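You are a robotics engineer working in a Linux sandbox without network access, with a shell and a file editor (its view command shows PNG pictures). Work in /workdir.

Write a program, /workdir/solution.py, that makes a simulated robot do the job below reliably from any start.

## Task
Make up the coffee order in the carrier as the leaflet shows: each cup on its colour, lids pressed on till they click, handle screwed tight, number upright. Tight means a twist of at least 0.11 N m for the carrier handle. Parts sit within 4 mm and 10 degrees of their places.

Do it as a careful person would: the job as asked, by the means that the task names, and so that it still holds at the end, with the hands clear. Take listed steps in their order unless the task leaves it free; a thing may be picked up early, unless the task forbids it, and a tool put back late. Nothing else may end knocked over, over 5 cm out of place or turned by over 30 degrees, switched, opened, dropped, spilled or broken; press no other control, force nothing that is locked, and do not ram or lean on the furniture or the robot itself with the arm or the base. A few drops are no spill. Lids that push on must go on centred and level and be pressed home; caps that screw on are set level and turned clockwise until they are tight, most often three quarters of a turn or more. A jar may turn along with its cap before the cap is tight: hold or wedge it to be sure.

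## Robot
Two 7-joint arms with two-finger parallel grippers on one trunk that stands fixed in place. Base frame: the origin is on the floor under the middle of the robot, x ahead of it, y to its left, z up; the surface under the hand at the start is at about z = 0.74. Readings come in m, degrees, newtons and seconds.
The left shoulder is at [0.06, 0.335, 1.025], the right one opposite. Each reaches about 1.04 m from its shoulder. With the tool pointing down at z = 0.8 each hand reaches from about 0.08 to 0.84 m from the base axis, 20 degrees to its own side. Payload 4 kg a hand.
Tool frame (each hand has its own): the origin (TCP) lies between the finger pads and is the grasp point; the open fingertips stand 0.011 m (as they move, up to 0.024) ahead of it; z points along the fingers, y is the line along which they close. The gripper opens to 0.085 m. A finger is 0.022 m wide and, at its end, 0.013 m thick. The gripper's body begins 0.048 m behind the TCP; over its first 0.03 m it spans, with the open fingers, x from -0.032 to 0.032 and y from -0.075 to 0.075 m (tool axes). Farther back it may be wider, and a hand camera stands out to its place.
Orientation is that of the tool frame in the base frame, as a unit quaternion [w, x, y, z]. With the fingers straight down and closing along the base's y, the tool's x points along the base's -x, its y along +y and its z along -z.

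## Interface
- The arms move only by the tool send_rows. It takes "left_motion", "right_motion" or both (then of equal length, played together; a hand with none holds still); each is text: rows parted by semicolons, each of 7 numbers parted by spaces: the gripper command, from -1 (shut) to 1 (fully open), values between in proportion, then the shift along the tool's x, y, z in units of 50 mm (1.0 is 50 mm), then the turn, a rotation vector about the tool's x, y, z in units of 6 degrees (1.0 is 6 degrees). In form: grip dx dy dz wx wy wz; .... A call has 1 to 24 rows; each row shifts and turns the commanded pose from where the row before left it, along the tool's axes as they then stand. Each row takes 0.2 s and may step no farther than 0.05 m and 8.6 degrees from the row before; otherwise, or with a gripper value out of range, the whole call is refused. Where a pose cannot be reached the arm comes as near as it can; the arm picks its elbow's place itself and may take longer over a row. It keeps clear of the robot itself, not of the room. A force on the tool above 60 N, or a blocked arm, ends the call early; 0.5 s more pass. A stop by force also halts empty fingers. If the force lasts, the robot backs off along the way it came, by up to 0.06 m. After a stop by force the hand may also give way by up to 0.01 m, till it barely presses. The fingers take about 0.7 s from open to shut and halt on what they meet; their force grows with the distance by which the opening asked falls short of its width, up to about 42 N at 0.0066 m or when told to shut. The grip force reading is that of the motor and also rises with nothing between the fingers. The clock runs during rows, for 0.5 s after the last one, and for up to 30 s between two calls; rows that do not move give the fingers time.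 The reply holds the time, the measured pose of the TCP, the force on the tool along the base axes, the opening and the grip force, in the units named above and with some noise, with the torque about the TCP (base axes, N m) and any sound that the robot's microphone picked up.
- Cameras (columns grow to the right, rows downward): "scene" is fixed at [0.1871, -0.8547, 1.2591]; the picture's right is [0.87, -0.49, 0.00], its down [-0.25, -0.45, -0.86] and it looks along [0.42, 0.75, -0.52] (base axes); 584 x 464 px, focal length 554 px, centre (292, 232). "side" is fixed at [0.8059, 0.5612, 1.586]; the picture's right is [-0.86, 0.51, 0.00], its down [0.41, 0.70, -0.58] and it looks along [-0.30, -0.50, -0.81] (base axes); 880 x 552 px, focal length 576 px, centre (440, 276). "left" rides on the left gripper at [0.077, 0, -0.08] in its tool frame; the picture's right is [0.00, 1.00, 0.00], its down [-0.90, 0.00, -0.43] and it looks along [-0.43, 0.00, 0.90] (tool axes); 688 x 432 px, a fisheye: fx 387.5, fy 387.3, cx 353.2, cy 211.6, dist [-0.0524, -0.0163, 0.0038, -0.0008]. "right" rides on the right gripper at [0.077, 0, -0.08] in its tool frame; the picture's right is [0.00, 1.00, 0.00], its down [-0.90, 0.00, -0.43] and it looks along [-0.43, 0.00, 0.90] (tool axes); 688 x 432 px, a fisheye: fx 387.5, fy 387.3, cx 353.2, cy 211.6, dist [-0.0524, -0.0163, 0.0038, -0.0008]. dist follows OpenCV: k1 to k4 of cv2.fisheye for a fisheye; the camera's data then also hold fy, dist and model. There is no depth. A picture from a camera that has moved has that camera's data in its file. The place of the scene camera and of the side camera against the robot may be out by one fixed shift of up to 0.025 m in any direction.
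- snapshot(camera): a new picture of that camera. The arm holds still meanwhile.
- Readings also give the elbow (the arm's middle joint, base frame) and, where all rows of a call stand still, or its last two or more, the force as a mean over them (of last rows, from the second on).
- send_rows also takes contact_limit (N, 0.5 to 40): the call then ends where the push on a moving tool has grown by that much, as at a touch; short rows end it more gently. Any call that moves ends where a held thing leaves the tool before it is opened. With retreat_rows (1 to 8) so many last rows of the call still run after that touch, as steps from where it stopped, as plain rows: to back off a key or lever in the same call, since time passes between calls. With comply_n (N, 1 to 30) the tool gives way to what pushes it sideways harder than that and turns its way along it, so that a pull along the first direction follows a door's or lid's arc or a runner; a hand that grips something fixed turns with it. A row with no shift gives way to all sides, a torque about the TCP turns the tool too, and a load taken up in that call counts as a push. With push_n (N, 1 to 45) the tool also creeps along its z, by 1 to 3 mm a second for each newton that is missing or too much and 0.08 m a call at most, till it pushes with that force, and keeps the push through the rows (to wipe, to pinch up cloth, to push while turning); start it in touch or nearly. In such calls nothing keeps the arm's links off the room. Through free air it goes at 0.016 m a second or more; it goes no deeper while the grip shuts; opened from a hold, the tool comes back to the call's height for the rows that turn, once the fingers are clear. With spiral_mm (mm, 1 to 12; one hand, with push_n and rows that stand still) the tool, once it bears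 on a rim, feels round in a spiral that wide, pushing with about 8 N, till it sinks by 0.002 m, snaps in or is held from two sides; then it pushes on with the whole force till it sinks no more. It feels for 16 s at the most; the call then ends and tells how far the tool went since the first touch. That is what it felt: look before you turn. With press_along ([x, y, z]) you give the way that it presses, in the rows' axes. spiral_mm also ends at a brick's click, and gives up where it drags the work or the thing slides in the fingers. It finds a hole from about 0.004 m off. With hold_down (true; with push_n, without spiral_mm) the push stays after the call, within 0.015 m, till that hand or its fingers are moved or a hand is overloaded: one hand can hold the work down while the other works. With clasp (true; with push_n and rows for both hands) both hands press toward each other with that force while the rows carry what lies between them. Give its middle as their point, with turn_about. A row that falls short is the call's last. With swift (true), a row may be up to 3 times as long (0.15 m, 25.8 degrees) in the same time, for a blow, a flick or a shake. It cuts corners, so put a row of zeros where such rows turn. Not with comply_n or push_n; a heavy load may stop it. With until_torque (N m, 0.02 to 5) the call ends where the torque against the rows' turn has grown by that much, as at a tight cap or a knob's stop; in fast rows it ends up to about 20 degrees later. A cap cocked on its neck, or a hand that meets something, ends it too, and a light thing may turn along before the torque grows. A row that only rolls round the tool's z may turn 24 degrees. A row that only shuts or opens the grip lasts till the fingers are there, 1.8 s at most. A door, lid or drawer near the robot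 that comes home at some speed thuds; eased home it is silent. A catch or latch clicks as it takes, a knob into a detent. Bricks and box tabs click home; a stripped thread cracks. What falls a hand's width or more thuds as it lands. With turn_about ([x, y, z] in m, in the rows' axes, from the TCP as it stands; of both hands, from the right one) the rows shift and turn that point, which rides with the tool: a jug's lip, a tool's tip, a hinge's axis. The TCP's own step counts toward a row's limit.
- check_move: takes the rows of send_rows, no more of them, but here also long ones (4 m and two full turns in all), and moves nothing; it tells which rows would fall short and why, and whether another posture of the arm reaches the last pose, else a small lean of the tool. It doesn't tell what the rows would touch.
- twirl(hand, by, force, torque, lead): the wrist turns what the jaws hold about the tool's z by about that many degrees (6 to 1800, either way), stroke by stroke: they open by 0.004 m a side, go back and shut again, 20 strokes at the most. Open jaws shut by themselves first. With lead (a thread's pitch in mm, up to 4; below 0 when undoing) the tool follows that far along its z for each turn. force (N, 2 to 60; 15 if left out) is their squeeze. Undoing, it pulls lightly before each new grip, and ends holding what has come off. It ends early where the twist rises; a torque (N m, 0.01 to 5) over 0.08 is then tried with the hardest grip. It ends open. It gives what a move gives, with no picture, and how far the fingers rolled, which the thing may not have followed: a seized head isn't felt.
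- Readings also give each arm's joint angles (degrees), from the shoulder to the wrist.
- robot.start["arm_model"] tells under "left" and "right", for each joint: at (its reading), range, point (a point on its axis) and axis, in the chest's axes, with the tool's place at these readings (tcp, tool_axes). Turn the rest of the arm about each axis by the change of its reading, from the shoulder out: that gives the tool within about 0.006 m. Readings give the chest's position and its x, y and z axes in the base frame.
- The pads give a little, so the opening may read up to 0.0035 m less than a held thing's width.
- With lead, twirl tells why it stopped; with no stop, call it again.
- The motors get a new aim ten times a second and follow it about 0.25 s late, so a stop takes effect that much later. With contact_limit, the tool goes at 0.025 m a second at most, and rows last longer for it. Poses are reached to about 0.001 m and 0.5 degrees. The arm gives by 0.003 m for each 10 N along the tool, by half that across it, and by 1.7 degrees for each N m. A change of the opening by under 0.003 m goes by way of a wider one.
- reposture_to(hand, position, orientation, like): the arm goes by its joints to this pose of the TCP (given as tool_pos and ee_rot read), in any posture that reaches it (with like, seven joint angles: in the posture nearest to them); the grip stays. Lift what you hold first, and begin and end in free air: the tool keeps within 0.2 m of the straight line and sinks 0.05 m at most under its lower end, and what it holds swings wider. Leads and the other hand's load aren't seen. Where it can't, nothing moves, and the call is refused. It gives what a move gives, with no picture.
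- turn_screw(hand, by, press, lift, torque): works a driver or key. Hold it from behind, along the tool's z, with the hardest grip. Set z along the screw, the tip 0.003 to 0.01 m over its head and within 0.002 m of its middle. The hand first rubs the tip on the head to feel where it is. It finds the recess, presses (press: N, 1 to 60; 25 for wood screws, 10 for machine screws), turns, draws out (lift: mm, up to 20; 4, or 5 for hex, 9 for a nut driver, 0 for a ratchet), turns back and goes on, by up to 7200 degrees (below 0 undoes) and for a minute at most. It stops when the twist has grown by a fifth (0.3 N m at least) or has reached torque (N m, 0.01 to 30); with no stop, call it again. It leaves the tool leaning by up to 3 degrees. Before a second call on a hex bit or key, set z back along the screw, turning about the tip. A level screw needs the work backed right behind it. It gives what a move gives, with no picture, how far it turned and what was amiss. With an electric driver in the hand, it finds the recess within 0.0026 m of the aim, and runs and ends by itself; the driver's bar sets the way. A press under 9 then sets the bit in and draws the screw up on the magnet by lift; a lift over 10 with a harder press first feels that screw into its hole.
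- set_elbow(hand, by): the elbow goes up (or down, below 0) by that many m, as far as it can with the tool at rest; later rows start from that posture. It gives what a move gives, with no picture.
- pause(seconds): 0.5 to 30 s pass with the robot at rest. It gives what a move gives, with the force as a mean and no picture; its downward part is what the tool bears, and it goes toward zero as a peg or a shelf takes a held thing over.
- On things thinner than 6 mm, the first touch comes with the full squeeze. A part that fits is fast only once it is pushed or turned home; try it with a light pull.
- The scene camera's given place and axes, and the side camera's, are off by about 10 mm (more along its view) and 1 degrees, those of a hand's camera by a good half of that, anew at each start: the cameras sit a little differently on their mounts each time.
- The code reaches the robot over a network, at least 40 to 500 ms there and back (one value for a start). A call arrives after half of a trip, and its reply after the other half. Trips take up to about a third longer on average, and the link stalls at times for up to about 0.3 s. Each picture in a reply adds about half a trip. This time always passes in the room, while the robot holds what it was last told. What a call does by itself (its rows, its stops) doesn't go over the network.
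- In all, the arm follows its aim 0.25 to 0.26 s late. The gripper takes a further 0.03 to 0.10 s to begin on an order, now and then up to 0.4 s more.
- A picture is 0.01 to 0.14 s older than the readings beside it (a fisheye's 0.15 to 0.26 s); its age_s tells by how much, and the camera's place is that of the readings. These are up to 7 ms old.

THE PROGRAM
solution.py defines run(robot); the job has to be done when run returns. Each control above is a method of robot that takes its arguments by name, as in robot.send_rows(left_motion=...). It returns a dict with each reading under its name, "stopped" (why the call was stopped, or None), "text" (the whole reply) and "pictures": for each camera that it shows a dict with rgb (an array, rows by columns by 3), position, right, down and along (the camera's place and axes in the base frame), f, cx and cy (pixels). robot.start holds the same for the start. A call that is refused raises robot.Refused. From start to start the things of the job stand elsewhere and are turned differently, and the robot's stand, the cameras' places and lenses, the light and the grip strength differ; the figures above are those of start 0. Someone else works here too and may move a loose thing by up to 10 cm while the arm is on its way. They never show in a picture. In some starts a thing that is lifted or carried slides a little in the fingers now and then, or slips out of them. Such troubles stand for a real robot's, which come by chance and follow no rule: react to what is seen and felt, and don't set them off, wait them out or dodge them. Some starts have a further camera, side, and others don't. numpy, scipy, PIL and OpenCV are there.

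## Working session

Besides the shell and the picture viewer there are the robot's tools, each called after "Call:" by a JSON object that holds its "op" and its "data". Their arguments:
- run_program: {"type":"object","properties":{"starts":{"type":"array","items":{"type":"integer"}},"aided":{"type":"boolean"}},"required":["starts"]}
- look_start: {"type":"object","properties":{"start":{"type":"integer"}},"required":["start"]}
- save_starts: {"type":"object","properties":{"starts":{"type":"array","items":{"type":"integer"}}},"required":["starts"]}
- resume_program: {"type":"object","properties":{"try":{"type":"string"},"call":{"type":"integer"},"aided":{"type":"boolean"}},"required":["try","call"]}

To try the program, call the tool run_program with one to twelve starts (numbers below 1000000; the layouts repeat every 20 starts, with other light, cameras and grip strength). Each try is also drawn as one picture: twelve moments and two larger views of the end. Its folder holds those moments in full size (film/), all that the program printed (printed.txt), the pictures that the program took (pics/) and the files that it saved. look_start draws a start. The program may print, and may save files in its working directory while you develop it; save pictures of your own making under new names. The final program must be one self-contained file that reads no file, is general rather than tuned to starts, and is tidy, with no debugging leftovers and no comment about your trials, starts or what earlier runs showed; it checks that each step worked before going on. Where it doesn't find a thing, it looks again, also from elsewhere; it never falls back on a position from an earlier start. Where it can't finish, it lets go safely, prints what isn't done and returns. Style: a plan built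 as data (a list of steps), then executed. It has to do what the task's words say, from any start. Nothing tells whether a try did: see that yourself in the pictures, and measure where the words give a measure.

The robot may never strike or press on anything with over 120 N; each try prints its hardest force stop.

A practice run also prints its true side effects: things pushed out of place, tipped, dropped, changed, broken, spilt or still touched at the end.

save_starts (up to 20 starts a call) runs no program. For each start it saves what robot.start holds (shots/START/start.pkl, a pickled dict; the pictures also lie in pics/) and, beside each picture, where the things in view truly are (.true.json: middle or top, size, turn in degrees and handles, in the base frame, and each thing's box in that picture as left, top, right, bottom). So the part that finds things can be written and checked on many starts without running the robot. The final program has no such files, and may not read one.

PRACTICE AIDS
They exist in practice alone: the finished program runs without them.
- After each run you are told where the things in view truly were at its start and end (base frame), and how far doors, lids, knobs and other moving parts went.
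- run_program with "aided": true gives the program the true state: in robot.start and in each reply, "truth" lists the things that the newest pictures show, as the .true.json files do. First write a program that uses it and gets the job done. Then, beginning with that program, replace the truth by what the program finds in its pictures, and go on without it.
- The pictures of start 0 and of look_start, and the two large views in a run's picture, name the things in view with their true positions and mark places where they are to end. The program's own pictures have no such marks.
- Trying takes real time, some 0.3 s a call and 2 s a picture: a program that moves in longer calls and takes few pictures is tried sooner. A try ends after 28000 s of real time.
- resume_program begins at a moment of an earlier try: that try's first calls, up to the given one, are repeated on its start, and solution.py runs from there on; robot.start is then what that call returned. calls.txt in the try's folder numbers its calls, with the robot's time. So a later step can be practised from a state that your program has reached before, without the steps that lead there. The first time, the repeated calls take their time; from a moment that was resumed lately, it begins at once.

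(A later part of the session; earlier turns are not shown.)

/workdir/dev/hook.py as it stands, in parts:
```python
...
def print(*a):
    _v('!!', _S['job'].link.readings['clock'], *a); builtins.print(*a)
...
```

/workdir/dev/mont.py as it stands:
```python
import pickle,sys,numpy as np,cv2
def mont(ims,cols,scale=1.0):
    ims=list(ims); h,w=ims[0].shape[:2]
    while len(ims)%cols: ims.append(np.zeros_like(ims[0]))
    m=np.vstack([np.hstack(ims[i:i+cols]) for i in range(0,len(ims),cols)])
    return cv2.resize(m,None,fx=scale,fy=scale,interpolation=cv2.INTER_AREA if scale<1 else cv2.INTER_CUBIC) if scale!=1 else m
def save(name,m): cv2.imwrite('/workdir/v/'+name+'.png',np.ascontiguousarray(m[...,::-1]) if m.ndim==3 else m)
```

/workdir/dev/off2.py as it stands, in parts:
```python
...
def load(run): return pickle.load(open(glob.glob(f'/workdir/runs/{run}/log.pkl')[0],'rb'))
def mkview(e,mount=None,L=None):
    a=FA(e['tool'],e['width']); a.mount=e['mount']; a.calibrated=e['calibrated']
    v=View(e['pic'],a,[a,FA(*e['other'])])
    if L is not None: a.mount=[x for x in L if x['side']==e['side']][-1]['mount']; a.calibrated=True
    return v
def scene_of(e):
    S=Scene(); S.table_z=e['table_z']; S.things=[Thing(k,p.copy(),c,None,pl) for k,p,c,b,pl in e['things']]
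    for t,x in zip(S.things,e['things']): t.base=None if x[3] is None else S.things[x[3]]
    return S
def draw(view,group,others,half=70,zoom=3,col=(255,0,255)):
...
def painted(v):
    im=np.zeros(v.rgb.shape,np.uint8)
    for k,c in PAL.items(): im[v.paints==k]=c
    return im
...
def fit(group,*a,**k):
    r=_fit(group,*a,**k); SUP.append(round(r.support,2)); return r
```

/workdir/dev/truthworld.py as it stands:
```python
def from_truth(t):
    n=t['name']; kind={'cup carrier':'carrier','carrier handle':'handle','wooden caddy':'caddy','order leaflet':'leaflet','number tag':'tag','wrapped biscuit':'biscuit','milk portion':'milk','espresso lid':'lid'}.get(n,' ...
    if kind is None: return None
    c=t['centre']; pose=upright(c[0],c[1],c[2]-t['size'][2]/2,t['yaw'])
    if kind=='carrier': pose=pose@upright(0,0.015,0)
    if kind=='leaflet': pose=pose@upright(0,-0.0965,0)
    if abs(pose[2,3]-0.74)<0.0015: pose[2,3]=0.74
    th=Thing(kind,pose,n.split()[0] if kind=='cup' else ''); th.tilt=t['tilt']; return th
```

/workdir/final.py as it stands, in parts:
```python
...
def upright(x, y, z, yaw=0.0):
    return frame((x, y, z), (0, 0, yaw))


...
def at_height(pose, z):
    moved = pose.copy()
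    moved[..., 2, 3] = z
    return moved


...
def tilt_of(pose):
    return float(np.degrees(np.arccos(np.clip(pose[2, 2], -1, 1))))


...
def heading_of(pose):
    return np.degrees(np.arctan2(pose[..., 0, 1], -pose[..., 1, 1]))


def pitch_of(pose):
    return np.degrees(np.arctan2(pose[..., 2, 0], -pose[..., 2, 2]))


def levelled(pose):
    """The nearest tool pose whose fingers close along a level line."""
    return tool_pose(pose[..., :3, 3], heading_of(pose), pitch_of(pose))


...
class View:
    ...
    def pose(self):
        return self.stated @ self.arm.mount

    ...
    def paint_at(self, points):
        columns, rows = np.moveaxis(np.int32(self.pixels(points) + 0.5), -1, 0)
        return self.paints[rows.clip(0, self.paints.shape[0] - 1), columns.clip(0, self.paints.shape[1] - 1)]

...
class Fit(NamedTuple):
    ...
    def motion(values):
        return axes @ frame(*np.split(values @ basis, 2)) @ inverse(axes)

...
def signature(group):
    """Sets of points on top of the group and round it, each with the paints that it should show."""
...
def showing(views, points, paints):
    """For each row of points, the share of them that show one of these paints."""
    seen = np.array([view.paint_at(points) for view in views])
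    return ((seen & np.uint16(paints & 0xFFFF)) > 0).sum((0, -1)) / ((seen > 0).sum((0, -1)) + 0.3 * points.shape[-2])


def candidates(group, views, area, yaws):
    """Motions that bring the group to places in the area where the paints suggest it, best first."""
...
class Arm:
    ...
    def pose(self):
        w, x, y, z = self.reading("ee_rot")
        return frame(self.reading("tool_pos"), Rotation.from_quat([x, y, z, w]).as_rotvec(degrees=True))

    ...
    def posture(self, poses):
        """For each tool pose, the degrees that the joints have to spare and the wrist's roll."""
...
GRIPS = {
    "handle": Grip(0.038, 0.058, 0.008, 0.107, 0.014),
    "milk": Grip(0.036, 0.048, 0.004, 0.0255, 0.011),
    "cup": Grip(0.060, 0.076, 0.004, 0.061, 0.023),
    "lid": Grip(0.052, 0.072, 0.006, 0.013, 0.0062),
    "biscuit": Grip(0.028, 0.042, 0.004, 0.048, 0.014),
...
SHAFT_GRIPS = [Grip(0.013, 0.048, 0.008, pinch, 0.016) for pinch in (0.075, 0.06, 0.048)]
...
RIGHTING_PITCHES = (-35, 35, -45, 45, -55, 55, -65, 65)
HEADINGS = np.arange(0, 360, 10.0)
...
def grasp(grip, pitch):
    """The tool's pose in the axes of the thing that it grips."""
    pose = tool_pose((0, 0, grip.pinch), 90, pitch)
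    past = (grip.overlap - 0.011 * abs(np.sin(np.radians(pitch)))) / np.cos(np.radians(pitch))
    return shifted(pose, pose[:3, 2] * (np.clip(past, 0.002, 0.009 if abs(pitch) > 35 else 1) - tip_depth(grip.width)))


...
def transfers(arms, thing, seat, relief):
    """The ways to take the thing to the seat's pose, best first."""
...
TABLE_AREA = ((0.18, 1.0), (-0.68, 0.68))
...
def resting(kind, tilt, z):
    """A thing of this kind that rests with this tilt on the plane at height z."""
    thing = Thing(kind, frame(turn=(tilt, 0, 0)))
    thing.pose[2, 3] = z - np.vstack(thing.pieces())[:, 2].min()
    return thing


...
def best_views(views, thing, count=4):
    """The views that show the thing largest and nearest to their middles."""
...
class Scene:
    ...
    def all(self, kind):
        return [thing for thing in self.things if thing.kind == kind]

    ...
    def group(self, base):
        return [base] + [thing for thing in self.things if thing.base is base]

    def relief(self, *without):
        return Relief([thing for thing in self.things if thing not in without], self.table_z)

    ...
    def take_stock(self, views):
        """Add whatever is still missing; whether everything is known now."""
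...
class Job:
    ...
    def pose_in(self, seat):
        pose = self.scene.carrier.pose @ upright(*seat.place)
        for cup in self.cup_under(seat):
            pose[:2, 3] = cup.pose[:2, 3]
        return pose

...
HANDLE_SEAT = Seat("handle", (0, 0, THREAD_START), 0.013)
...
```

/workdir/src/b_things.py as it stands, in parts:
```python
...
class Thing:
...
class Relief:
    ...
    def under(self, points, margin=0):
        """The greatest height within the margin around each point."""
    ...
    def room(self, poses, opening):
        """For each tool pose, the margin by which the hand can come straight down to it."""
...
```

Call:
{"op": "run_program", "data": {"starts": [102,104,112], "aided": true}}

```text
start 102: the program ran to its end; ended at 133 s after 102 calls; force stops 0; side effects: none; picture: runs/014_start102/film.png
truly, at the start (base frame, m): cup carrier middle [0.576, 0.034, 0.754], turned -81.0 degrees; red espresso cup middle [0.383, 0.04, 0.771], turned 92.0 degrees; green espresso cup middle [0.584, 0.333, 0.771], turned 12.0 degrees; blue espresso cup middle [0.394, 0.136, 0.771], turned 62.0 degrees; yellow espresso cup middle [0.438, 0.305, 0.771], turned 35.0 degrees; milk portion middle [0.664, 0.223, 0.753], turned -48.0 degrees; wrapped biscuit middle [0.65, -0.381, 0.786], turned -98.0 degrees; milk portion middle [0.407, 0.397, 0.753], turned 76.0 degrees; wrapped biscuit middle [0.639, -0.442, 0.784], turned -97.0 degrees; number tag middle [0.656, -0.305, 0.784], turned -97.0 degrees; espresso lid middle [0.46, -0.162, 0.748], turned -52.0 degrees; espresso lid middle [0.399, -0.435, 0.748], turned 62.0 degrees; espresso lid middle [0.511, -0.506, 0.748], turned 156.0 degrees; espresso lid middle [0.518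, -0.383, 0.748], turned 71.0 degrees; carrier handle middle [0.602, -0.361, 0.77], turned 50.0 degrees; wooden caddy middle [0.65, -0.348, 0.755], turned -97.0 degrees
truly, at the end (base frame, m): cup carrier middle [0.576, 0.034, 0.754], turned -81.0 degrees; red espresso cup middle [0.383, 0.04, 0.771], turned 92.0 degrees; green espresso cup middle [0.584, 0.333, 0.771], turned 12.0 degrees; blue espresso cup middle [0.394, 0.136, 0.771], turned 62.0 degrees; yellow espresso cup middle [0.438, 0.305, 0.771], turned 35.0 degrees; milk portion middle [0.664, 0.223, 0.753], turned -48.0 degrees; wrapped biscuit middle [0.65, -0.381, 0.786], turned -98.0 degrees; milk portion middle [0.407, 0.397, 0.753], turned 76.0 degrees; wrapped biscuit middle [0.639, -0.442, 0.784], turned -97.0 degrees; number tag middle [0.656, -0.305, 0.784], turned -97.0 degrees; espresso lid middle [0.46, -0.162, 0.748], turned -52.0 degrees; espresso lid middle [0.399, -0.435, 0.748], turned 62.0 degrees; espresso lid middle [0.511, -0.506, 0.748], turned 156.0 degrees; espresso lid middle [0.518, -0.383, 0.748], turned 71.0 degrees; carrier handle middle [0.602, -0.361, 0.77], turned 50.0 degrees; hazelnut syrup bottle middle [0.5, 0.8, 0.812], turned -90.0 degrees
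set the handle on its thread: no hand can bring a handle to its place
set the handle on its thread: no hand can bring a handle to its place
set the handle on its thread: no hand can bring a handle to its place
set the handle on its thread: no hand can bring a handle to its place
set the handle on its thread: no hand can bring a handle to its place
set the handle on its thread: no hand can bring a handle to its place
set the handle on its thread: no hand can bring a handle to its place
set the handle on its thread: no hand can bring a handle to its place
Not done: set the handle on its thread; screw the handle tight; put in the milk portions; put each cup on its colour; press the lids on; put in the biscuits; put in the number tag; check the finished order.

start 104: the program ran to its end; ended at 1131 s after 513 calls; force stops 0; side effects: none; picture: runs/014_start104/film.png
truly, at the start (base frame, m): cup carrier middle [0.372, 0.12, 0.754], turned -90.0 degrees; red espresso cup middle [0.308, 0.353, 0.771], turned 36.0 degrees; green espresso cup middle [0.595, 0.363, 0.771], turned 141.0 degrees; blue espresso cup middle [0.413, 0.333, 0.771], turned -15.0 degrees; yellow espresso cup middle [0.332, 0.537, 0.771], turned -171.0 degrees; milk portion middle [0.717, 0.334, 0.753], turned 132.0 degrees; wrapped biscuit middle [0.606, -0.091, 0.784], turned -90.0 degrees; milk portion middle [0.581, 0.277, 0.753], turned 142.0 degrees; wrapped biscuit middle [0.607, -0.156, 0.784], turned -90.0 degrees; number tag middle [0.606, -0.019, 0.784], turned -90.0 degrees; espresso lid middle [0.354, -0.06, 0.748], turned 168.0 degrees; espresso lid middle [0.247, -0.209, 0.748], turned 50.0 degrees; espresso lid middle [0.504, -0.33, 0.748], turned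 -29.0 degrees; espresso lid middle [0.456, -0.189, 0.748], turned -4.0 degrees; carrier handle middle [0.59, 0.188, 0.797], turned -156.0 degrees; wooden caddy middle [0.606, -0.061, 0.755], turned -90.0 degrees
truly, at the end (base frame, m): cup carrier middle [0.374, 0.119, 0.754], turned -90.0 degrees; red espresso cup middle [0.433, 0.193, 0.776], turned 45.0 degrees; green espresso cup middle [0.432, 0.044, 0.776], turned 100.0 degrees; blue espresso cup middle [0.345, 0.193, 0.776], turned -35.0 degrees; yellow espresso cup middle [0.345, 0.045, 0.776], turned 76.0 degrees; milk portion middle [0.447, 0.117, 0.758], turned 102.0 degrees; wrapped biscuit middle [0.29, 0.192, 0.775], turned -90.0 degrees; milk portion middle [0.331, 0.119, 0.758], turned 112.0 degrees; wrapped biscuit middle [0.288, 0.044, 0.775], turned -90.0 degrees; number tag middle [0.289, 0.119, 0.775], turned -90.0 degrees; espresso lid middle [0.345, 0.193, 0.81], turned -142.0 degrees; espresso lid middle [0.432, 0.044, 0.81], turned 111.0 degrees; espresso lid middle [0.345, 0.045, 0.81], turned -20.0 degrees; espresso lid middle [0.433, 0.193, 0.81], turned 76.0 degrees; carrier handle middle [0.389, 0.119, 0.809], turned -169.0 degrees
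find the parts: not every part has been seen
find the parts: not every part has been seen
The order is made up.

start 112: the program ran to its end; ended at 848 s after 436 calls; force stops 0; side effects: none; picture: runs/014_start112/film.png
truly, at the start (base frame, m): cup carrier middle [0.448, 0.017, 0.754], turned -89.0 degrees; red espresso cup middle [0.424, 0.202, 0.771], turned 179.0 degrees; green espresso cup middle [0.438, 0.409, 0.771], turned 103.0 degrees; blue espresso cup middle [0.39, 0.285, 0.771], turned -100.0 degrees; yellow espresso cup middle [0.708, 0.381, 0.771], turned -88.0 degrees; milk portion middle [0.621, 0.259, 0.753], turned -169.0 degrees; wrapped biscuit middle [0.61, -0.317, 0.784], turned -91.0 degrees; milk portion middle [0.618, 0.169, 0.753], turned 56.0 degrees; wrapped biscuit middle [0.609, -0.382, 0.784], turned -91.0 degrees; number tag middle [0.611, -0.245, 0.784], turned -91.0 degrees; espresso lid middle [0.377, -0.194, 0.748], turned -19.0 degrees; espresso lid middle [0.419, -0.4, 0.748], turned -153.0 degrees; espresso lid middle [0.626, -0.076, 0.748], turned -68.0 degrees; espresso lid middle [0.493, -0.277, 0.748], turned -20.0 degrees; carrier handle middle [0.713, -0.363, 0.797], turned -55.0 degrees; wooden caddy middle [0.61, -0.287, 0.755], turned -91.0 degrees
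truly, at the end (base frame, m): cup carrier middle [0.452, 0.022, 0.754], turned -89.0 degrees; red espresso cup middle [0.511, 0.097, 0.776], turned 130.0 degrees; green espresso cup middle [0.512, -0.051, 0.776], turned 54.0 degrees; blue espresso cup middle [0.423, 0.095, 0.776], turned -160.0 degrees; yellow espresso cup middle [0.424, -0.053, 0.776], turned -176.0 degrees; milk portion middle [0.41, 0.022, 0.758], turned 142.0 degrees; wrapped biscuit middle [0.368, -0.054, 0.775], turned -89.0 degrees; milk portion middle [0.525, 0.023, 0.758], turned 36.0 degrees; wrapped biscuit middle [0.365, 0.095, 0.775], turned -89.0 degrees; number tag middle [0.365, 0.02, 0.775], turned -89.0 degrees; espresso lid middle [0.511, 0.097, 0.81], turned 3.0 degrees; espresso lid middle [0.423, 0.095, 0.81], turned -52.0 degrees; espresso lid middle [0.424, -0.053, 0.81], turned -57.0 degrees; espresso lid middle [0.512, -0.051, 0.81], turned 45.0 degrees; carrier handle middle [0.467, 0.022, 0.809], turned -14.0 degrees; wooden caddy middle [0.61, -0.287, 0.755], turned -91.0 degrees
The order is made up.
```

```bash
cd /workdir; grep -v "^  look" runs/014_start102/verbose.txt | cut -c1-700 | head -12; echo; grep -n "stock\|calibr\|!!\|lowered\|find_again" runs/014_start104/verbose.txt | cut -c1-520; echo;  grep -n "!!\|lowered\|find_again" runs/014_start112/verbose.txt | cut -c1-200; grep "^  look" runs/014_start104/verbose.txt | head -34 | cut -c1-120
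```

```text
    > check_move 38.2 ['right hand would fall short: row 11, 12 (row 11: joint 1 at its end (1 is at the shoulder)']
    > check_move 38.2 ['right hand would fall short: row 11, 12 (row 11: joint 1 at its end (1 is at the shoulder)']
    > check_move 38.2 ['right hand would fall short: row 11, 12 (row 11: joint 1 at its end (1 is at the shoulder)']
    > check_move 38.2 ['right hand would fall short: row 11, 12 (row 11: joint 1 at its end (1 is at the shoulder)']
    > check_move 38.2 ['right hand would fall short: row 9, 10, 11, 12 (row 9: joint 1 at its end (1 is at the sho']
    > check_move 38.2 ['right hand would fall short: row 11, 12 (row 11: joint 1 at its end (1 is at the shoulder)']
    > check_move 38.2 ['right hand would fall short: row 10, 11, 12 (row 10: joint 1 at its end (1 is at the shoul']
    > check_move 38.2 ['right hand would fall short: row 11, 12 (row 11: joint 1 at its end (1 is at the shoulder)']
    > check_move 38.2 ['right hand would fall short: row 12, 13, 14 (row 12: joint 1 at its end (1 is at the shoul']
    > check_move 38.2 ['right hand would fall short: row 12, 13, 14 (row 12: joint 1 at its end (1 is at the shoul']
    > check_move 38.2 ['right hand would fall short: row 12, 13, 14 (row 12: joint 1 at its end (1 is at the shoul']
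    > check_move 38.2 ['right hand would fall short: row 12, 13, 14 (row 12: joint 1 at its end (1 is at the shoul']

13:  calibrated right 4 0.94 [-2.3  3.  19.5] [ 0.6   0.07 -0.17]
18:  calibrated left 4 0.94 [-0.6 -7.1 -3. ] [-0.21  0.55 -0.17]
19:     find_again leaflet True [0.58, 0.33, 0.3, 0.16] by [ 3.5 -9.  -0.2] 
20:  stock False 0.7398 carrier[0.373 0.12  0.754] leaflet[0.783 0.072 0.872] caddy[ 0.607 -0.061  0.756] tag[ 0.606 -0.019  0.784] biscuit[ 0.607 -0.091  0.784] biscuit[ 0.608 -0.156  0.784] lid[ 0.505 -0.331  0.748] lid[ 0.457 -0.19   0.748] lid[ 0.355 -0.061  0.748] lid[ 0.248 -0.211  0.748] milk[0.581 0.278 0.753] milk[0.717 0.334 0.753] handle[0.591 0.188 0.797] cup[0.413 0.332 0.771] cup[0.596 0.363 0.771] cup[0.308 0.351 0.771]
21:!! 122.6 find the parts: not every part has been seen
30:  stock False 0.7398 carrier[0.373 0.12  0.754] leaflet[0.783 0.072 0.872] caddy[ 0.607 -0.061  0.756] tag[ 0.606 -0.019  0.784] biscuit[ 0.607 -0.091  0.784] biscuit[ 0.608 -0.156  0.784] lid[ 0.505 -0.331  0.748] lid[ 0.457 -0.19   0.748] lid[ 0.355 -0.061  0.748] lid[ 0.248 -0.211  0.748] milk[0.581 0.278 0.753] milk[0.717 0.334 0.753] handle[0.591 0.188 0.797] cup[0.413 0.332 0.771] cup[0.596 0.363 0.771] cup[0.308 0.351 0.771]
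31:!! 192.6 find the parts: not every part has been seen
40:  stock True 0.7398 carrier[0.373 0.12  0.754] leaflet[0.783 0.072 0.872] caddy[ 0.607 -0.061  0.756] tag[ 0.606 -0.019  0.784] biscuit[ 0.607 -0.091  0.784] biscuit[ 0.608 -0.156  0.784] lid[ 0.505 -0.331  0.748] lid[ 0.457 -0.19   0.748] lid[ 0.355 -0.061  0.748] lid[ 0.248 -0.211  0.748] milk[0.581 0.278 0.753] milk[0.717 0.334 0.753] handle[0.591 0.188 0.797] blue cup[0.413 0.332 0.771] green cup[0.596 0.363 0.771] red cup[0.308 0.351 0.771] yellow cup[0.333 0.536 0.771]
51:    lowered [-0.1  0.2 -0.7] 286.0
120:    lowered [ 0.2 -0.4  0.4] 542.9
134:    lowered [ 0.1  0.2 -0. ] 578.2
148:    lowered [-0.1 -0.3  0.3] 622.2
162:    lowered [0.  0.  0.9] 667.9
176:    lowered [-0.7  0.2 -0.3] 707.3
190:    lowered [0.1 1.7 0.4] 743.1
205:    lowered [-0.1  0.1  0.9] 795.8
220:    lowered [-0.2  0.7  0.5] 839.6
235:    lowered [-1.2 -0.2  0.8] 879.1
250:    lowered [ 0.3 -0.5  2.2] 925.6
266:    lowered [-0.6 -1.  -0. ] 973.6
282:    lowered [-0.2  0.1 -0. ] 1017.5
298:    lowered [-0.1 -0.2 -0.3] 1061.2
321:!! 1130.4 The order is made up.

19:     find_again leaflet True [0.6, 0.33, 0.38, 0.11] by [-9.7 -2.2  0.2] err [ 2.2  1.2 -0.3] tilt 0.0/0 yaw -0.1
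31:    lowered [0.  0.8 0.3] 161.8
104:    lowered [0.3 0.1 0.2] 391.9
118:    lowered [-0.2 -0.2 -0.3] 419.0
132:    lowered [-0.7 -1.1 -0.2] 456.4
146:    lowered [ 0.3 -1.2 -0.8] 492.4
160:    lowered [ 0.1 -0.1 -0.2] 521.0
174:    lowered [-0.1  0.4 -0.2] 552.6
189:    lowered [ 0.4 -0.4  0.1] 591.3
204:    lowered [-0.4  1.1  1.5] 627.9
219:    lowered [ 0.3 -0.2  0.3] 659.6
234:    lowered [ 0.  -0.2  0.3] 689.4
250:    lowered [-0.8  0.4  1. ] 723.6
266:    lowered [ 0.9 -0.8 -0.4] 754.2
282:    lowered [-0.5 -0.7  0.1] 783.7
305:!! 847.5 The order is made up.
  look 0 left 16.8 [0.44  0.13  1.054] h-0 p10 [ 16  11 -18  93  10  67 -37]
  look 1 left 20.9 [0.644 0.13  1.056] h0 p25 [ 16  27 -12  74  19  57 -34]
  look 2 left 25.5 [0.672 0.422 1.052] h0 p25 [-21  27 -17  76   5  52   4]
  look 3 left 29.8 [0.469 0.422 1.085] h-0 p5 [-27  12 -16  86   2  77  10]
  look 4 right 37.8 [ 0.44  -0.13   1.051] h-0 p10 [  5  13 -31  93  14  67 -41]
  look 5 right 42.0 [ 0.649 -0.132  1.055] h0 p25 [  7  29 -26  73  28  59 -39]
  look 6 right 46.6 [ 0.668 -0.416  1.056] h0 p25 [-29  28 -31  77  15  53  -2]
  look 7 right 50.8 [ 0.468 -0.42   1.085] h-0 p5 [-38  13 -31  86   6  76   6]
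  look 8 right 69.0 [0.383 0.09  0.916] h-70 p0 [  58   36   10   80   -7   64 -116]
  look 9 right 74.5 [0.362 0.126 0.913] h15 p15 [ 59  32  -4  90  18  48 -59]
  look 10 right 80.3 [0.357 0.19  0.973] h100 p0 [ 47  46 -30  55  21  83  27]
  look 11 right 85.7 [0.314 0.123 0.912] h-175 p-5 [ 36  42 -48  85  38  67  93]
  look 12 left 106.0 [0.334 0.102 0.918] h-159 p-0 [  1  24 -51 112  23  54  93]
  look 13 left 111.3 [0.363 0.152 0.91 ] h-73 p25 [-29  17 -49 130 -19  25  73]
  look 14 left 117.2 [0.436 0.131 0.974] h12 p0 [ 28  19   0  96   0  64 -39]
  look 15 left 122.6 [0.366 0.174 0.917] h97 p-5 [  35   12   14  119  -10   46 -110]
  look 16 left 157.0 [0.415 0.15  0.993] h40 p10 [ 39  13   6 102   8  61 -76]
  look 17 left 161.4 [0.652 0.11  0.998] h40 p25 [ 37  40  11  62  17  69 -73]
  look 18 left 166.2 [0.677 0.398 0.991] h40 p25 [  8  31  11  79  13  50 -46]
  look 19 left 170.7 [0.423 0.458 0.991] h40 p5 [-11  10   8 105   0  59 -20]
  look 20 right 179.2 [ 0.418 -0.152  0.995] h-40 p10 [ 17  14 -20 101  16  63 -84]
  look 21 right 183.7 [ 0.654 -0.11   0.994] h-40 p25 [ 26  41 -10  62  32  72 -82]
  look 22 right 188.2 [ 0.671 -0.4    0.992] h-40 p25 [ -6  31 -13  79  29  53 -57]
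  look 23 right 192.6 [ 0.425 -0.453  0.989] h-40 p5 [-33  11 -18 105   7  59 -28]
  look 24 left 207.3 [0.418 0.11  0.994] h-40 p10 [ 15  12 -18 103   3  54   6]
  look 25 left 211.8 [0.654 0.152 0.997] h-40 p25 [  0  31 -17  80  -2  46  27]
  look 26 left 216.4 [0.672 0.438 0.996] h-40 p25 [-32  37 -21  70  -9  60  59]
  look 27 left 220.9 [0.426 0.386 0.988] h-40 p5 [-27  10 -18 106   0  59  49]
  look 28 right 230.4 [ 0.415 -0.108  0.995] h40 p10 [ -3  16 -43 103  12  55  -3]
  look 29 right 234.7 [ 0.658 -0.153  0.997] h40 p25 [-12  36 -40  79  17  48  13]
  look 30 right 239.3 [ 0.673 -0.437  0.993] h40 p25 [-44  44 -48  70  14  60  44]
  look 31 right 243.7 [ 0.421 -0.382  0.994] h40 p5 [-53  14 -51 105   9  61  39]
  look 32 left 259.9 [0.592 0.187 0.909] h-10 p0 [  5  40 -17  75  12  65 -13]
  look 33 left 263.0 [0.59 0.19 0.89] h-10 p-0 [  5  41 -17  76  12  63 -14]
```

```bash
cd /workdir; grep -v "check_move" runs/014_start102/verbose.txt | cut -c1-620 | head -28; grep -c check_move runs/014_start102/verbose.txt; python - <<'E'
import pickle
s=pickle.load(open('shots/2/start.pkl','rb'))
print(s['right_joint angles'],s['right_tool_pos'])
E
cat > dev/t6.py <<'E'
exec(open('/workdir/dev/off2.py').read())
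L=load('014_start104')
ims=[]
for n in (2,3,19):
    v=mkview(L[n],L=L); ims+=[np.uint8(v.rgb*(0.6+0.4*v.clear[...,None])),painted(v)]
L=load('014_start102')
for n in (5,6): v=mkview(L[n],L=L); ims+=[np.uint8(v.rgb*(0.6+0.4*v.clear[...,None]))]
save('t6',mont(ims,2,0.9))
E
python dev/t6.py
```

```text
  look 0 left 14.4 [0.441 0.13  1.052] h0 p10 [ 55  11  30  94  -1  66 -26]
  look 1 left 17.3 [0.647 0.13  1.056] h-0 p25 [ 42  28  31  75  -8  55 -13]
  look 2 left 20.5 [0.668 0.419 1.055] h-0 p25 [  5  26  26  78 -22  54  25]
  look 3 left 23.4 [0.472 0.421 1.084] h-0 p5 [ 9 11 28 87 -7 77 20]
  look 4 right 29.2 [ 0.44  -0.131  1.053] h-0 p10 [161 -17 118  95  23  69 -47]
  look 5 right 32.0 [ 0.649 -0.131  1.055] h0 p25 [170 -35 125  75  46  65 -49]
  look 6 right 35.2 [ 0.664 -0.42   1.056] h-0 p25 [131 -36 116  79  38  59 -16]
  look 7 right 38.2 [ 0.473 -0.419  1.083] h-0 p5 [113 -23 105  88  23  80  -8]
  look 8 right 61.2 [0.55  0.047 0.949] h-5 p25 [ 77  45  57  81 -26  51 -27]
  look 9 right 65.8 [0.578 0.106 0.972] h95 p0 [ 43  60  22  20 -20 100  59]
  look 10 right 69.8 [0.532 0.058 0.914] h165 p-5 [ 48  45  15  64  -7  68 129]
  calibrated right 3 0.95 [5.6 5.4 3.4] [-0.21  0.22 -0.13]
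  look 11 left 86.5 [0.541 0.018 0.92 ] h-154 p0 [ 27  42 -10  68   7  69 116]
  look 12 left 90.7 [0.574 0.041 0.913] h-70 p15 [ 26  36   3  81 -16  52  55]
  look 13 left 94.9 [0.638 0.052 0.971] h16 p0 [ 34  52  29  41 -22  90 -32]
  look 14 left 98.9 [0.566 0.087 0.914] h101 p-5 [ 47  44  46  77 -37  71 -97]
  calibrated left 4 0.94 [ -0.3   7.  -13.4] [0.47 0.39 0.15]
     find_again leaflet True [0.72, 0.48, 0.46, 0.14] by [ -2.2 -12.8  -0.4] err [-0.1 -1.2 -0.9] tilt 0.0/0 yaw -0.1
  stock True 0.7396 carrier[0.576 0.034 0.754] leaflet[ 0.854 -0.04   0.872] caddy[ 0.65  -0.347  0.756] tag[ 0.655 -0.305  0.784] biscuit[ 0.646 -0.376  0.784] biscuit[ 0.639 -0.441  0.784] lid[ 0.459 -0.16   0.748] lid[ 0.399 -0.433  0.748] lid[ 0.51  -0.504  0.748] lid[ 0.518 -0.382  0.748] milk[0.663 0.224 0.753] milk[0.407 0.398 0.753] handle[ 0.601 -0.359  0.771] green cup[0.584 0.332 0.77 ] blue cup[0.394 0.136 0.77 ] yellow cup[0.438 0.306 0.77 ] red cup[0.382 0.041 0.77 ]
!! 98.9 set the handle on its thread: no hand can bring a handle to its place
!! 98.9 set the handle on its thread: no hand can bring a handle to its place
!! 98.9 set the handle on its thread: no hand can bring a handle to its place
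!! 98.9 set the handle on its thread: no hand can bring a handle to its place
!! 98.9 set the handle on its thread: no hand can bring a handle to its place
!! 98.9 set the handle on its thread: no hand can bring a handle to its place
!! 98.9 set the handle on its thread: no hand can bring a handle to its place
!! 98.9 set the handle on its thread: no hand can bring a handle to its place
!! 133.1 Not done: set the handle on its thread; screw the handle tight; put in the milk portions; put each cup on its colour; press the lids on; put in the biscuits; put in the number tag; check the finished order.
45
[15.7, 30.5, 54.4, 80.9, -24.7, 81.0, -141.3] [0.5188, -0.4676, 1.0236]
```

View /workdir/v/t6.png

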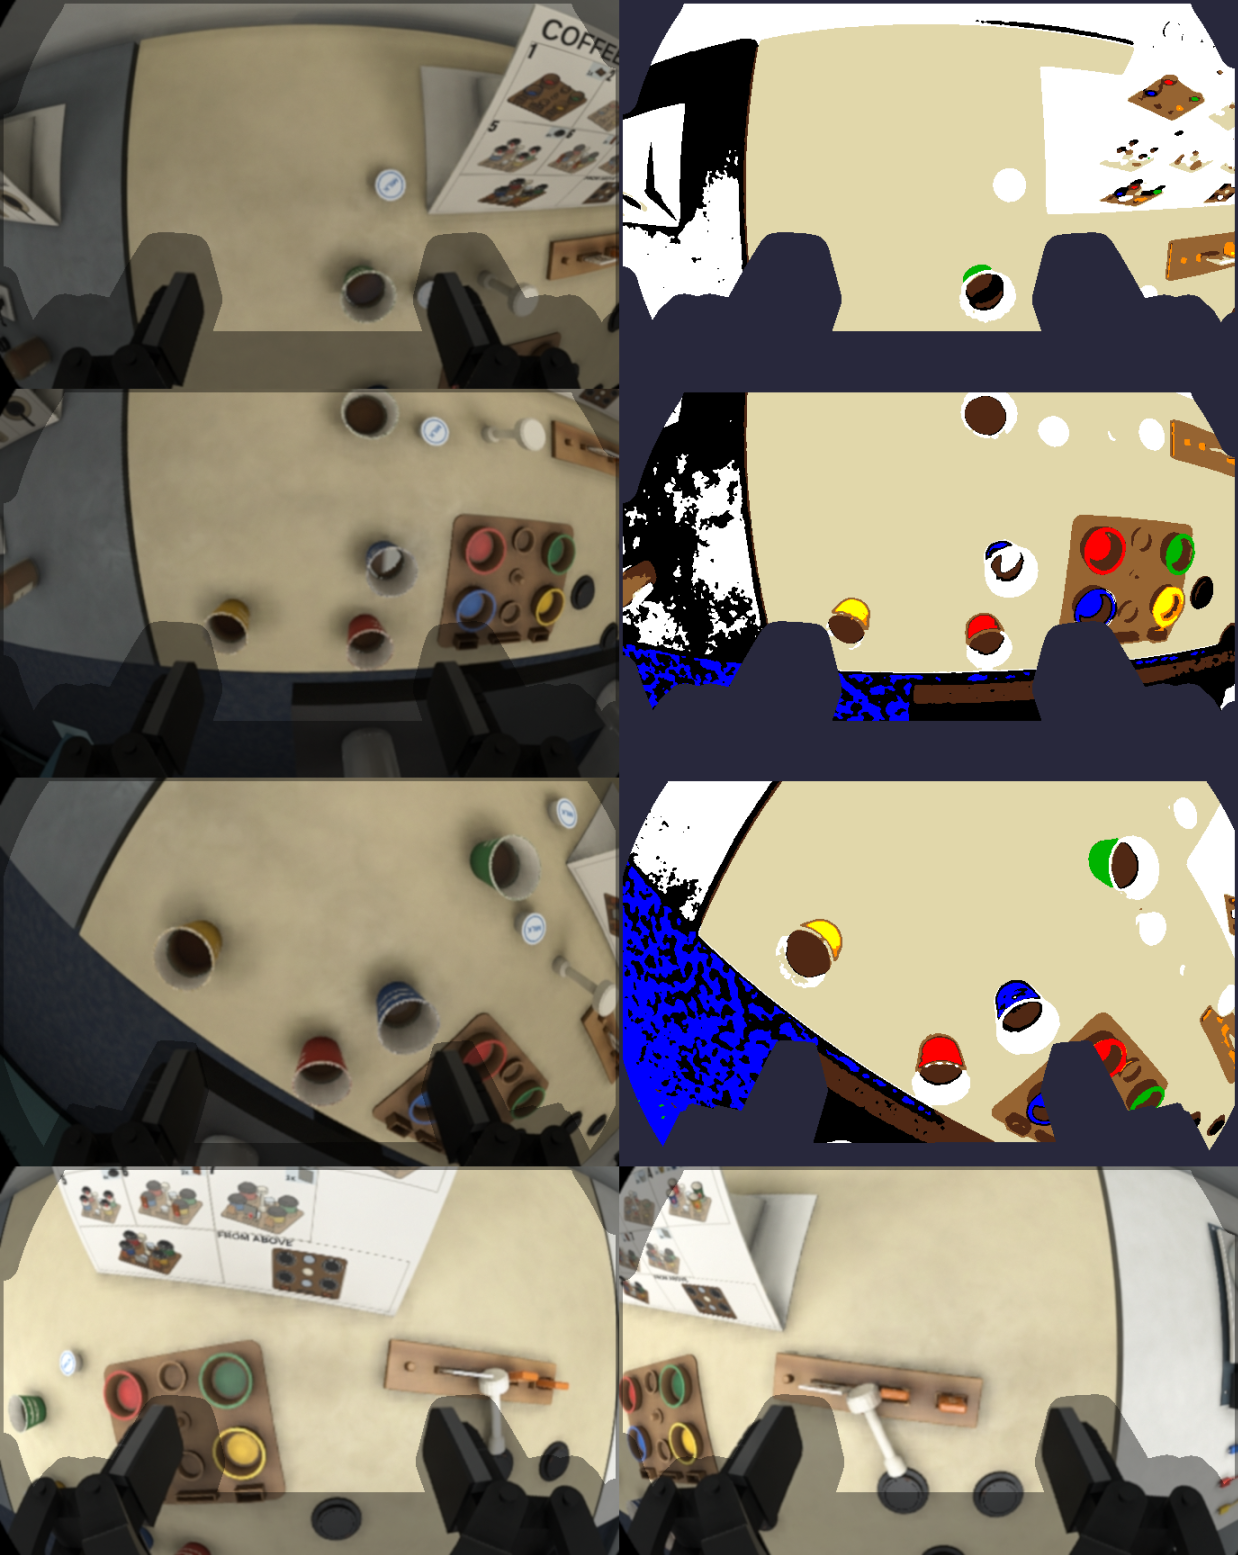

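```bash
cd /workdir; cat > dev/t7.py <<'E'
exec(open('/workdir/dev/off2.py').read())
L=load('014_start104')
V=[mkview(L[n],L=L) for n in range(16)]
S=scene_of(L[16]); S.things=[t for t in S.things if t.kind!='cup']
g=[resting('cup',0,S.table_z)]
rel=S.relief()
for like,m in islice(candidates(g,V,TABLE_AREA,[0.]),14):
    c=replace(g[0],pose=m@g[0].pose); bv=best_views(V,c); r=fit([c],bv,S.things,(0.005,0.005,0,0,0,0),tries=2)
    print(round(like,2),m[:2,3],round(r.support,2),r.motion[:2,3],rel.under(c.middle)>0.7,[V.index(b) for b in bv])
c=Thing('cup',upright(0.332,0.537,0.74))
for p,paints in signature([c]): print([ (i,round(float(showing([v],p[None],paints)[0]),2)) for i,v in enumerate(V) if (v.paint_at(p)>0).any()])
L=load('014_start102')
V=[mkview(L[n],L=L) for n in range(15)]
S=scene_of(L[14]); S.table_z=0.7396; print(S.take_stock(V)); pickle.dump([(t.kind,t.pose,t.colour) for t in S.things],open('/workdir/dev/s102.pkl','wb'))
h=S.all('handle')[0]; print(h.pose,tilt_of(h.pose))
save('t7',mont([draw(V[n],[h]+S.group(S.all('caddy')[0]),S.things,half=80,zoom=3) for n in (4,5,6,7)],2,1))
E
python dev/t7.py
```

```text
0.72 [0.595 0.36 ] 0.61 [0.001 0.003] False [1, 0, 3, 2]
0.66 [0.415 0.335] 0.71 [-0.002 -0.003] False [9, 0, 14, 3]
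0.57 [0.31 0.35] 0.74 [-0.002  0.001] False [9, 12, 14, 3]
0.49 [0.415 0.31 ] 0.7 [-0.002  0.022] False [0, 9, 14, 3]
0.44 [0.71  0.235] 0.16 [-0.     0.008] True [10, 5, 2, 1]
0.42 [0.72 0.02] 0.25 [-0.006  0.006] True [6, 2, 5, 1]
0.41 [0.4   0.325] 0.71 [0.012 0.007] False [0, 9, 14, 3]
0.4 [0.715 0.21 ] 0.23 [-0.004  0.007] True [10, 5, 2, 1]
0.4 [ 0.505 -0.3  ] 0.2 [-0.001  0.001] True [1, 0, 4, 7]
0.4 [0.605 0.375] 0.61 [-0.009 -0.012] False [1, 0, 3, 2]
0.4 [ 0.92  -0.345] 0.09 [ 0.    -0.001] False [15, 1, 5, 6]
0.39 [ 0.245 -0.075] 0.06 [ 0.001 -0.005] False [11, 3, 4, 13]
0.39 [0.59 0.34] 0.46 [0.004 0.019] False [10, 0, 3, 2]
0.39 [ 0.925 -0.37 ] 0.06 [-0.003  0.   ] False [15, 1, 5, 6]
[(0, 0.38), (3, 0.53), (12, 0.2), (14, 0.0)]
[(0, 0.54), (3, 0.57), (12, 0.28), (14, 0.2)]
False
[[-0.317 -0.298  0.9    0.556]
 [ 0.948 -0.102  0.3   -0.369]
 [ 0.002  0.949  0.315  0.754]
 [ 0.     0.     0.     1.   ]] 71.65887926385639
```

View /workdir/v/t7.png

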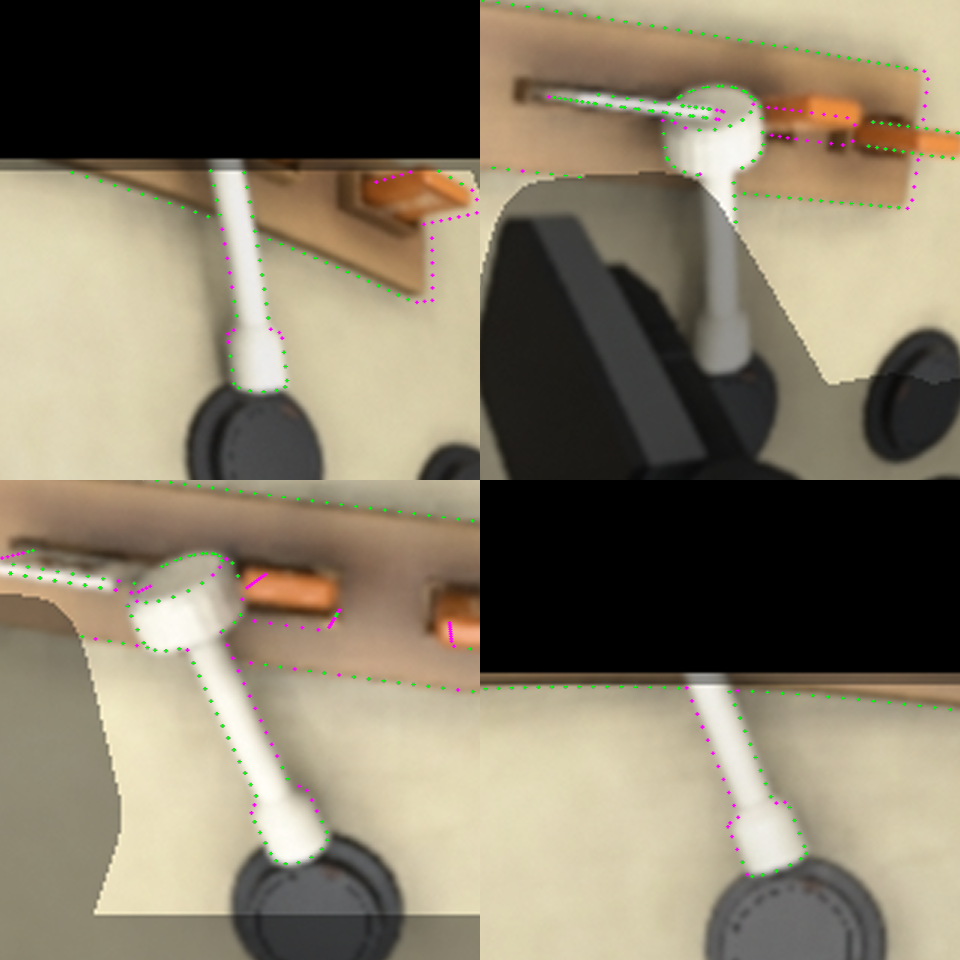

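```bash
cd /workdir; cat > dev/t8.py <<'E'
exec(open('/workdir/dev/off2.py').read())
class R: start=pickle.load(open(f'/workdir/shots/2/start.pkl','rb'))
J=Job(R); S=J.scene; S.table_z=0.7396; S.things=[Thing(*x) for x in pickle.load(open('/workdir/dev/s102.pkl','rb'))]
thing=S.all('handle')[0]; relief=S.relief(thing); seat=J.pose_in(HANDLE_SEAT)
take_yaws = np.degrees(np.arctan2(thing.pose[2, 1], thing.pose[2, 0])) + np.array([-90.0, 90.0])
take_spins, put_spins = (np.array([upright(0, 0, 0, yaw) for yaw in yaws]) for yaws in (take_yaws, HEADINGS))
for grip in [GRIPS['handle']]+SHAFT_GRIPS:
    for pitch in RIGHTING_PITCHES:
        takes, puts = thing.pose @ take_spins @ grasp(grip, pitch), seat @ put_spins @ grasp(grip, pitch)
        usable = (np.abs(takes[:, 2, 1]) < 0.25) & (np.abs(pitch_of(takes)) < 60)
        takes=levelled(takes); i=usable.argmax()
        if not usable.any(): continue
        print(grip.pinch,pitch,takes[i,:3,3],round(heading_of(takes[i])),round(pitch_of(takes[i])),'room',relief.room(takes,grip.opening)[i],relief.room(takes,0.03)[i],relief.room(puts,grip.opening).max(),'spare',[(round(a.posture(takes)[0][i]),round(a.posture(at_height(takes,0.91))[0][i]),round(a.posture(puts)[0].max())) for a in J.arms])
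print([(t.score,t.grip.pinch) for t in transfers(J.arms,thing,seat,relief)])
E
python dev/t8.py
```

```text
0.107 -35 [ 0.66  -0.335  0.799] -162 37 room -1.0 -1.0 0.026 spare [(-828, -860, 50), (-129, -162, 49)]
0.107 35 [ 0.66  -0.335  0.799] 18 -37 room -1.0 -1.0 0.026 spare [(-828, -860, 50), (-129, -162, 49)]
0.107 -45 [ 0.658 -0.335  0.801] -162 27 room -1.0 -1.0 0.026 spare [(-739, -783, 50), (-1, -46, 49)]
0.107 45 [ 0.658 -0.335  0.801] 18 -27 room -1.0 -1.0 0.026 spare [(-739, -783, 49), (-1, -46, 49)]
0.107 -55 [ 0.656 -0.336  0.802] -162 17 room -1.0 -1.0 0.026 spare [(-652, -704, 48), (12, 7, 48)]
0.107 55 [ 0.656 -0.336  0.802] 18 -17 room -1.0 -1.0 0.026 spare [(-652, -704, 44), (26, 12, 46)]
0.107 -65 [ 0.654 -0.337  0.802] -162 7 room -1.0 -1.0 0.026 spare [(-569, -625, 45), (20, 15, 45)]
0.107 65 [ 0.654 -0.337  0.802] 18 -7 room -1.0 -1.0 0.026 spare [(-569, -625, 40), (45, 31, 39)]
0.075 -35 [ 0.631 -0.344  0.788] -162 37 room -1.0 -1.0 0.026 spare [(-766, -799, 48), (-42, -76, 48)]
0.075 35 [ 0.631 -0.344  0.788] 18 -37 room -1.0 -1.0 0.026 spare [(-766, -799, 48), (-42, -76, 48)]
0.075 -45 [ 0.63  -0.345  0.792] -162 27 room -1.0 -1.0 0.026 spare [(-684, -730, 49), (7, -2, 50)]
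0.075 45 [ 0.63  -0.345  0.792] 18 -27 room -1.0 -1.0 0.026 spare [(-684, -730, 46), (14, -2, 50)]
0.075 -55 [ 0.628 -0.345  0.793] -162 17 room -1.0 -1.0 0.026 spare [(-601, -656, 47), (16, 11, 47)]
0.075 55 [ 0.628 -0.345  0.793] 18 -17 room -1.0 -1.0 0.026 spare [(-601, -656, 43), (33, 19, 43)]
0.075 -65 [ 0.625 -0.346  0.793] -162 7 room -1.0 -1.0 0.026 spare [(-524, -583, 45), (24, 19, 45)]
0.075 65 [ 0.625 -0.346  0.793] 18 -7 room -1.0 -1.0 0.026 spare [(-524, -583, 37), (50, 36, 38)]
0.06 -35 [ 0.617 -0.349  0.783] -162 37 room -1.0 -1.0 0.026 spare [(-738, -772, 49), (-7, -37, 49)]
0.06 35 [ 0.617 -0.349  0.783] 18 -37 room -1.0 -1.0 0.026 spare [(-738, -772, 49), (-7, -37, 49)]
0.06 -45 [ 0.617 -0.349  0.787] -162 27 room -1.0 -1.0 0.026 spare [(-658, -705, 50), (9, 3, 49)]
0.06 45 [ 0.617 -0.349  0.787] 18 -27 room -1.0 -1.0 0.026 spare [(-658, -705, 45), (18, 3, 49)]
0.06 -55 [ 0.614 -0.35   0.788] -162 17 room -1.0 -1.0 0.026 spare [(-578, -634, 46), (18, 12, 47)]
0.06 55 [ 0.614 -0.35   0.788] 18 -17 room -1.0 -1.0 0.026 spare [(-578, -634, 42), (36, 21, 43)]
0.06 -65 [ 0.612 -0.351  0.789] -162 7 room -1.0 0.004 0.018 spare [(-504, -564, 45), (26, 21, 45)]
0.06 65 [ 0.612 -0.351  0.789] 18 -7 room -1.0 0.004 0.026 spare [(-504, -564, 36), (48, 38, 39)]
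0.048 -35 [ 0.606 -0.353  0.78 ] -162 37 room -1.0 -1.0 0.026 spare [(-717, -751, 50), (0, -18, 50)]
0.048 35 [ 0.606 -0.353  0.78 ] 18 -37 room -1.0 -1.0 0.026 spare [(-717, -751, 50), (0, -18, 50)]
0.048 -45 [ 0.606 -0.353  0.783] -162 27 room -1.0 -1.0 0.026 spare [(-639, -686, 50), (11, 6, 48)]
0.048 45 [ 0.606 -0.353  0.783] 18 -27 room -1.0 -1.0 0.026 spare [(-639, -686, 46), (21, 6, 48)]
0.048 -55 [ 0.603 -0.354  0.784] -162 17 room 0.002 0.004 0.026 spare [(-561, -617, 47), (19, 13, 46)]
0.048 55 [ 0.603 -0.354  0.784] 18 -17 room 0.002 0.004 0.026 spare [(-561, -617, 43), (39, 23, 43)]
0.048 -65 [ 0.601 -0.354  0.785] -162 7 room 0.004 0.004 0.018 spare [(-488, -550, 44), (28, 22, 44)]
0.048 65 [ 0.601 -0.354  0.785] 18 -7 room 0.004 0.004 0.026 spare [(-488, -550, 37), (46, 39, 39)]
[(-2.283087172750741, 0.048), (-3.821873320590496, 0.048), (-4.398134035081714, 0.048), (-5.8562391824045115, 0.048)]
```

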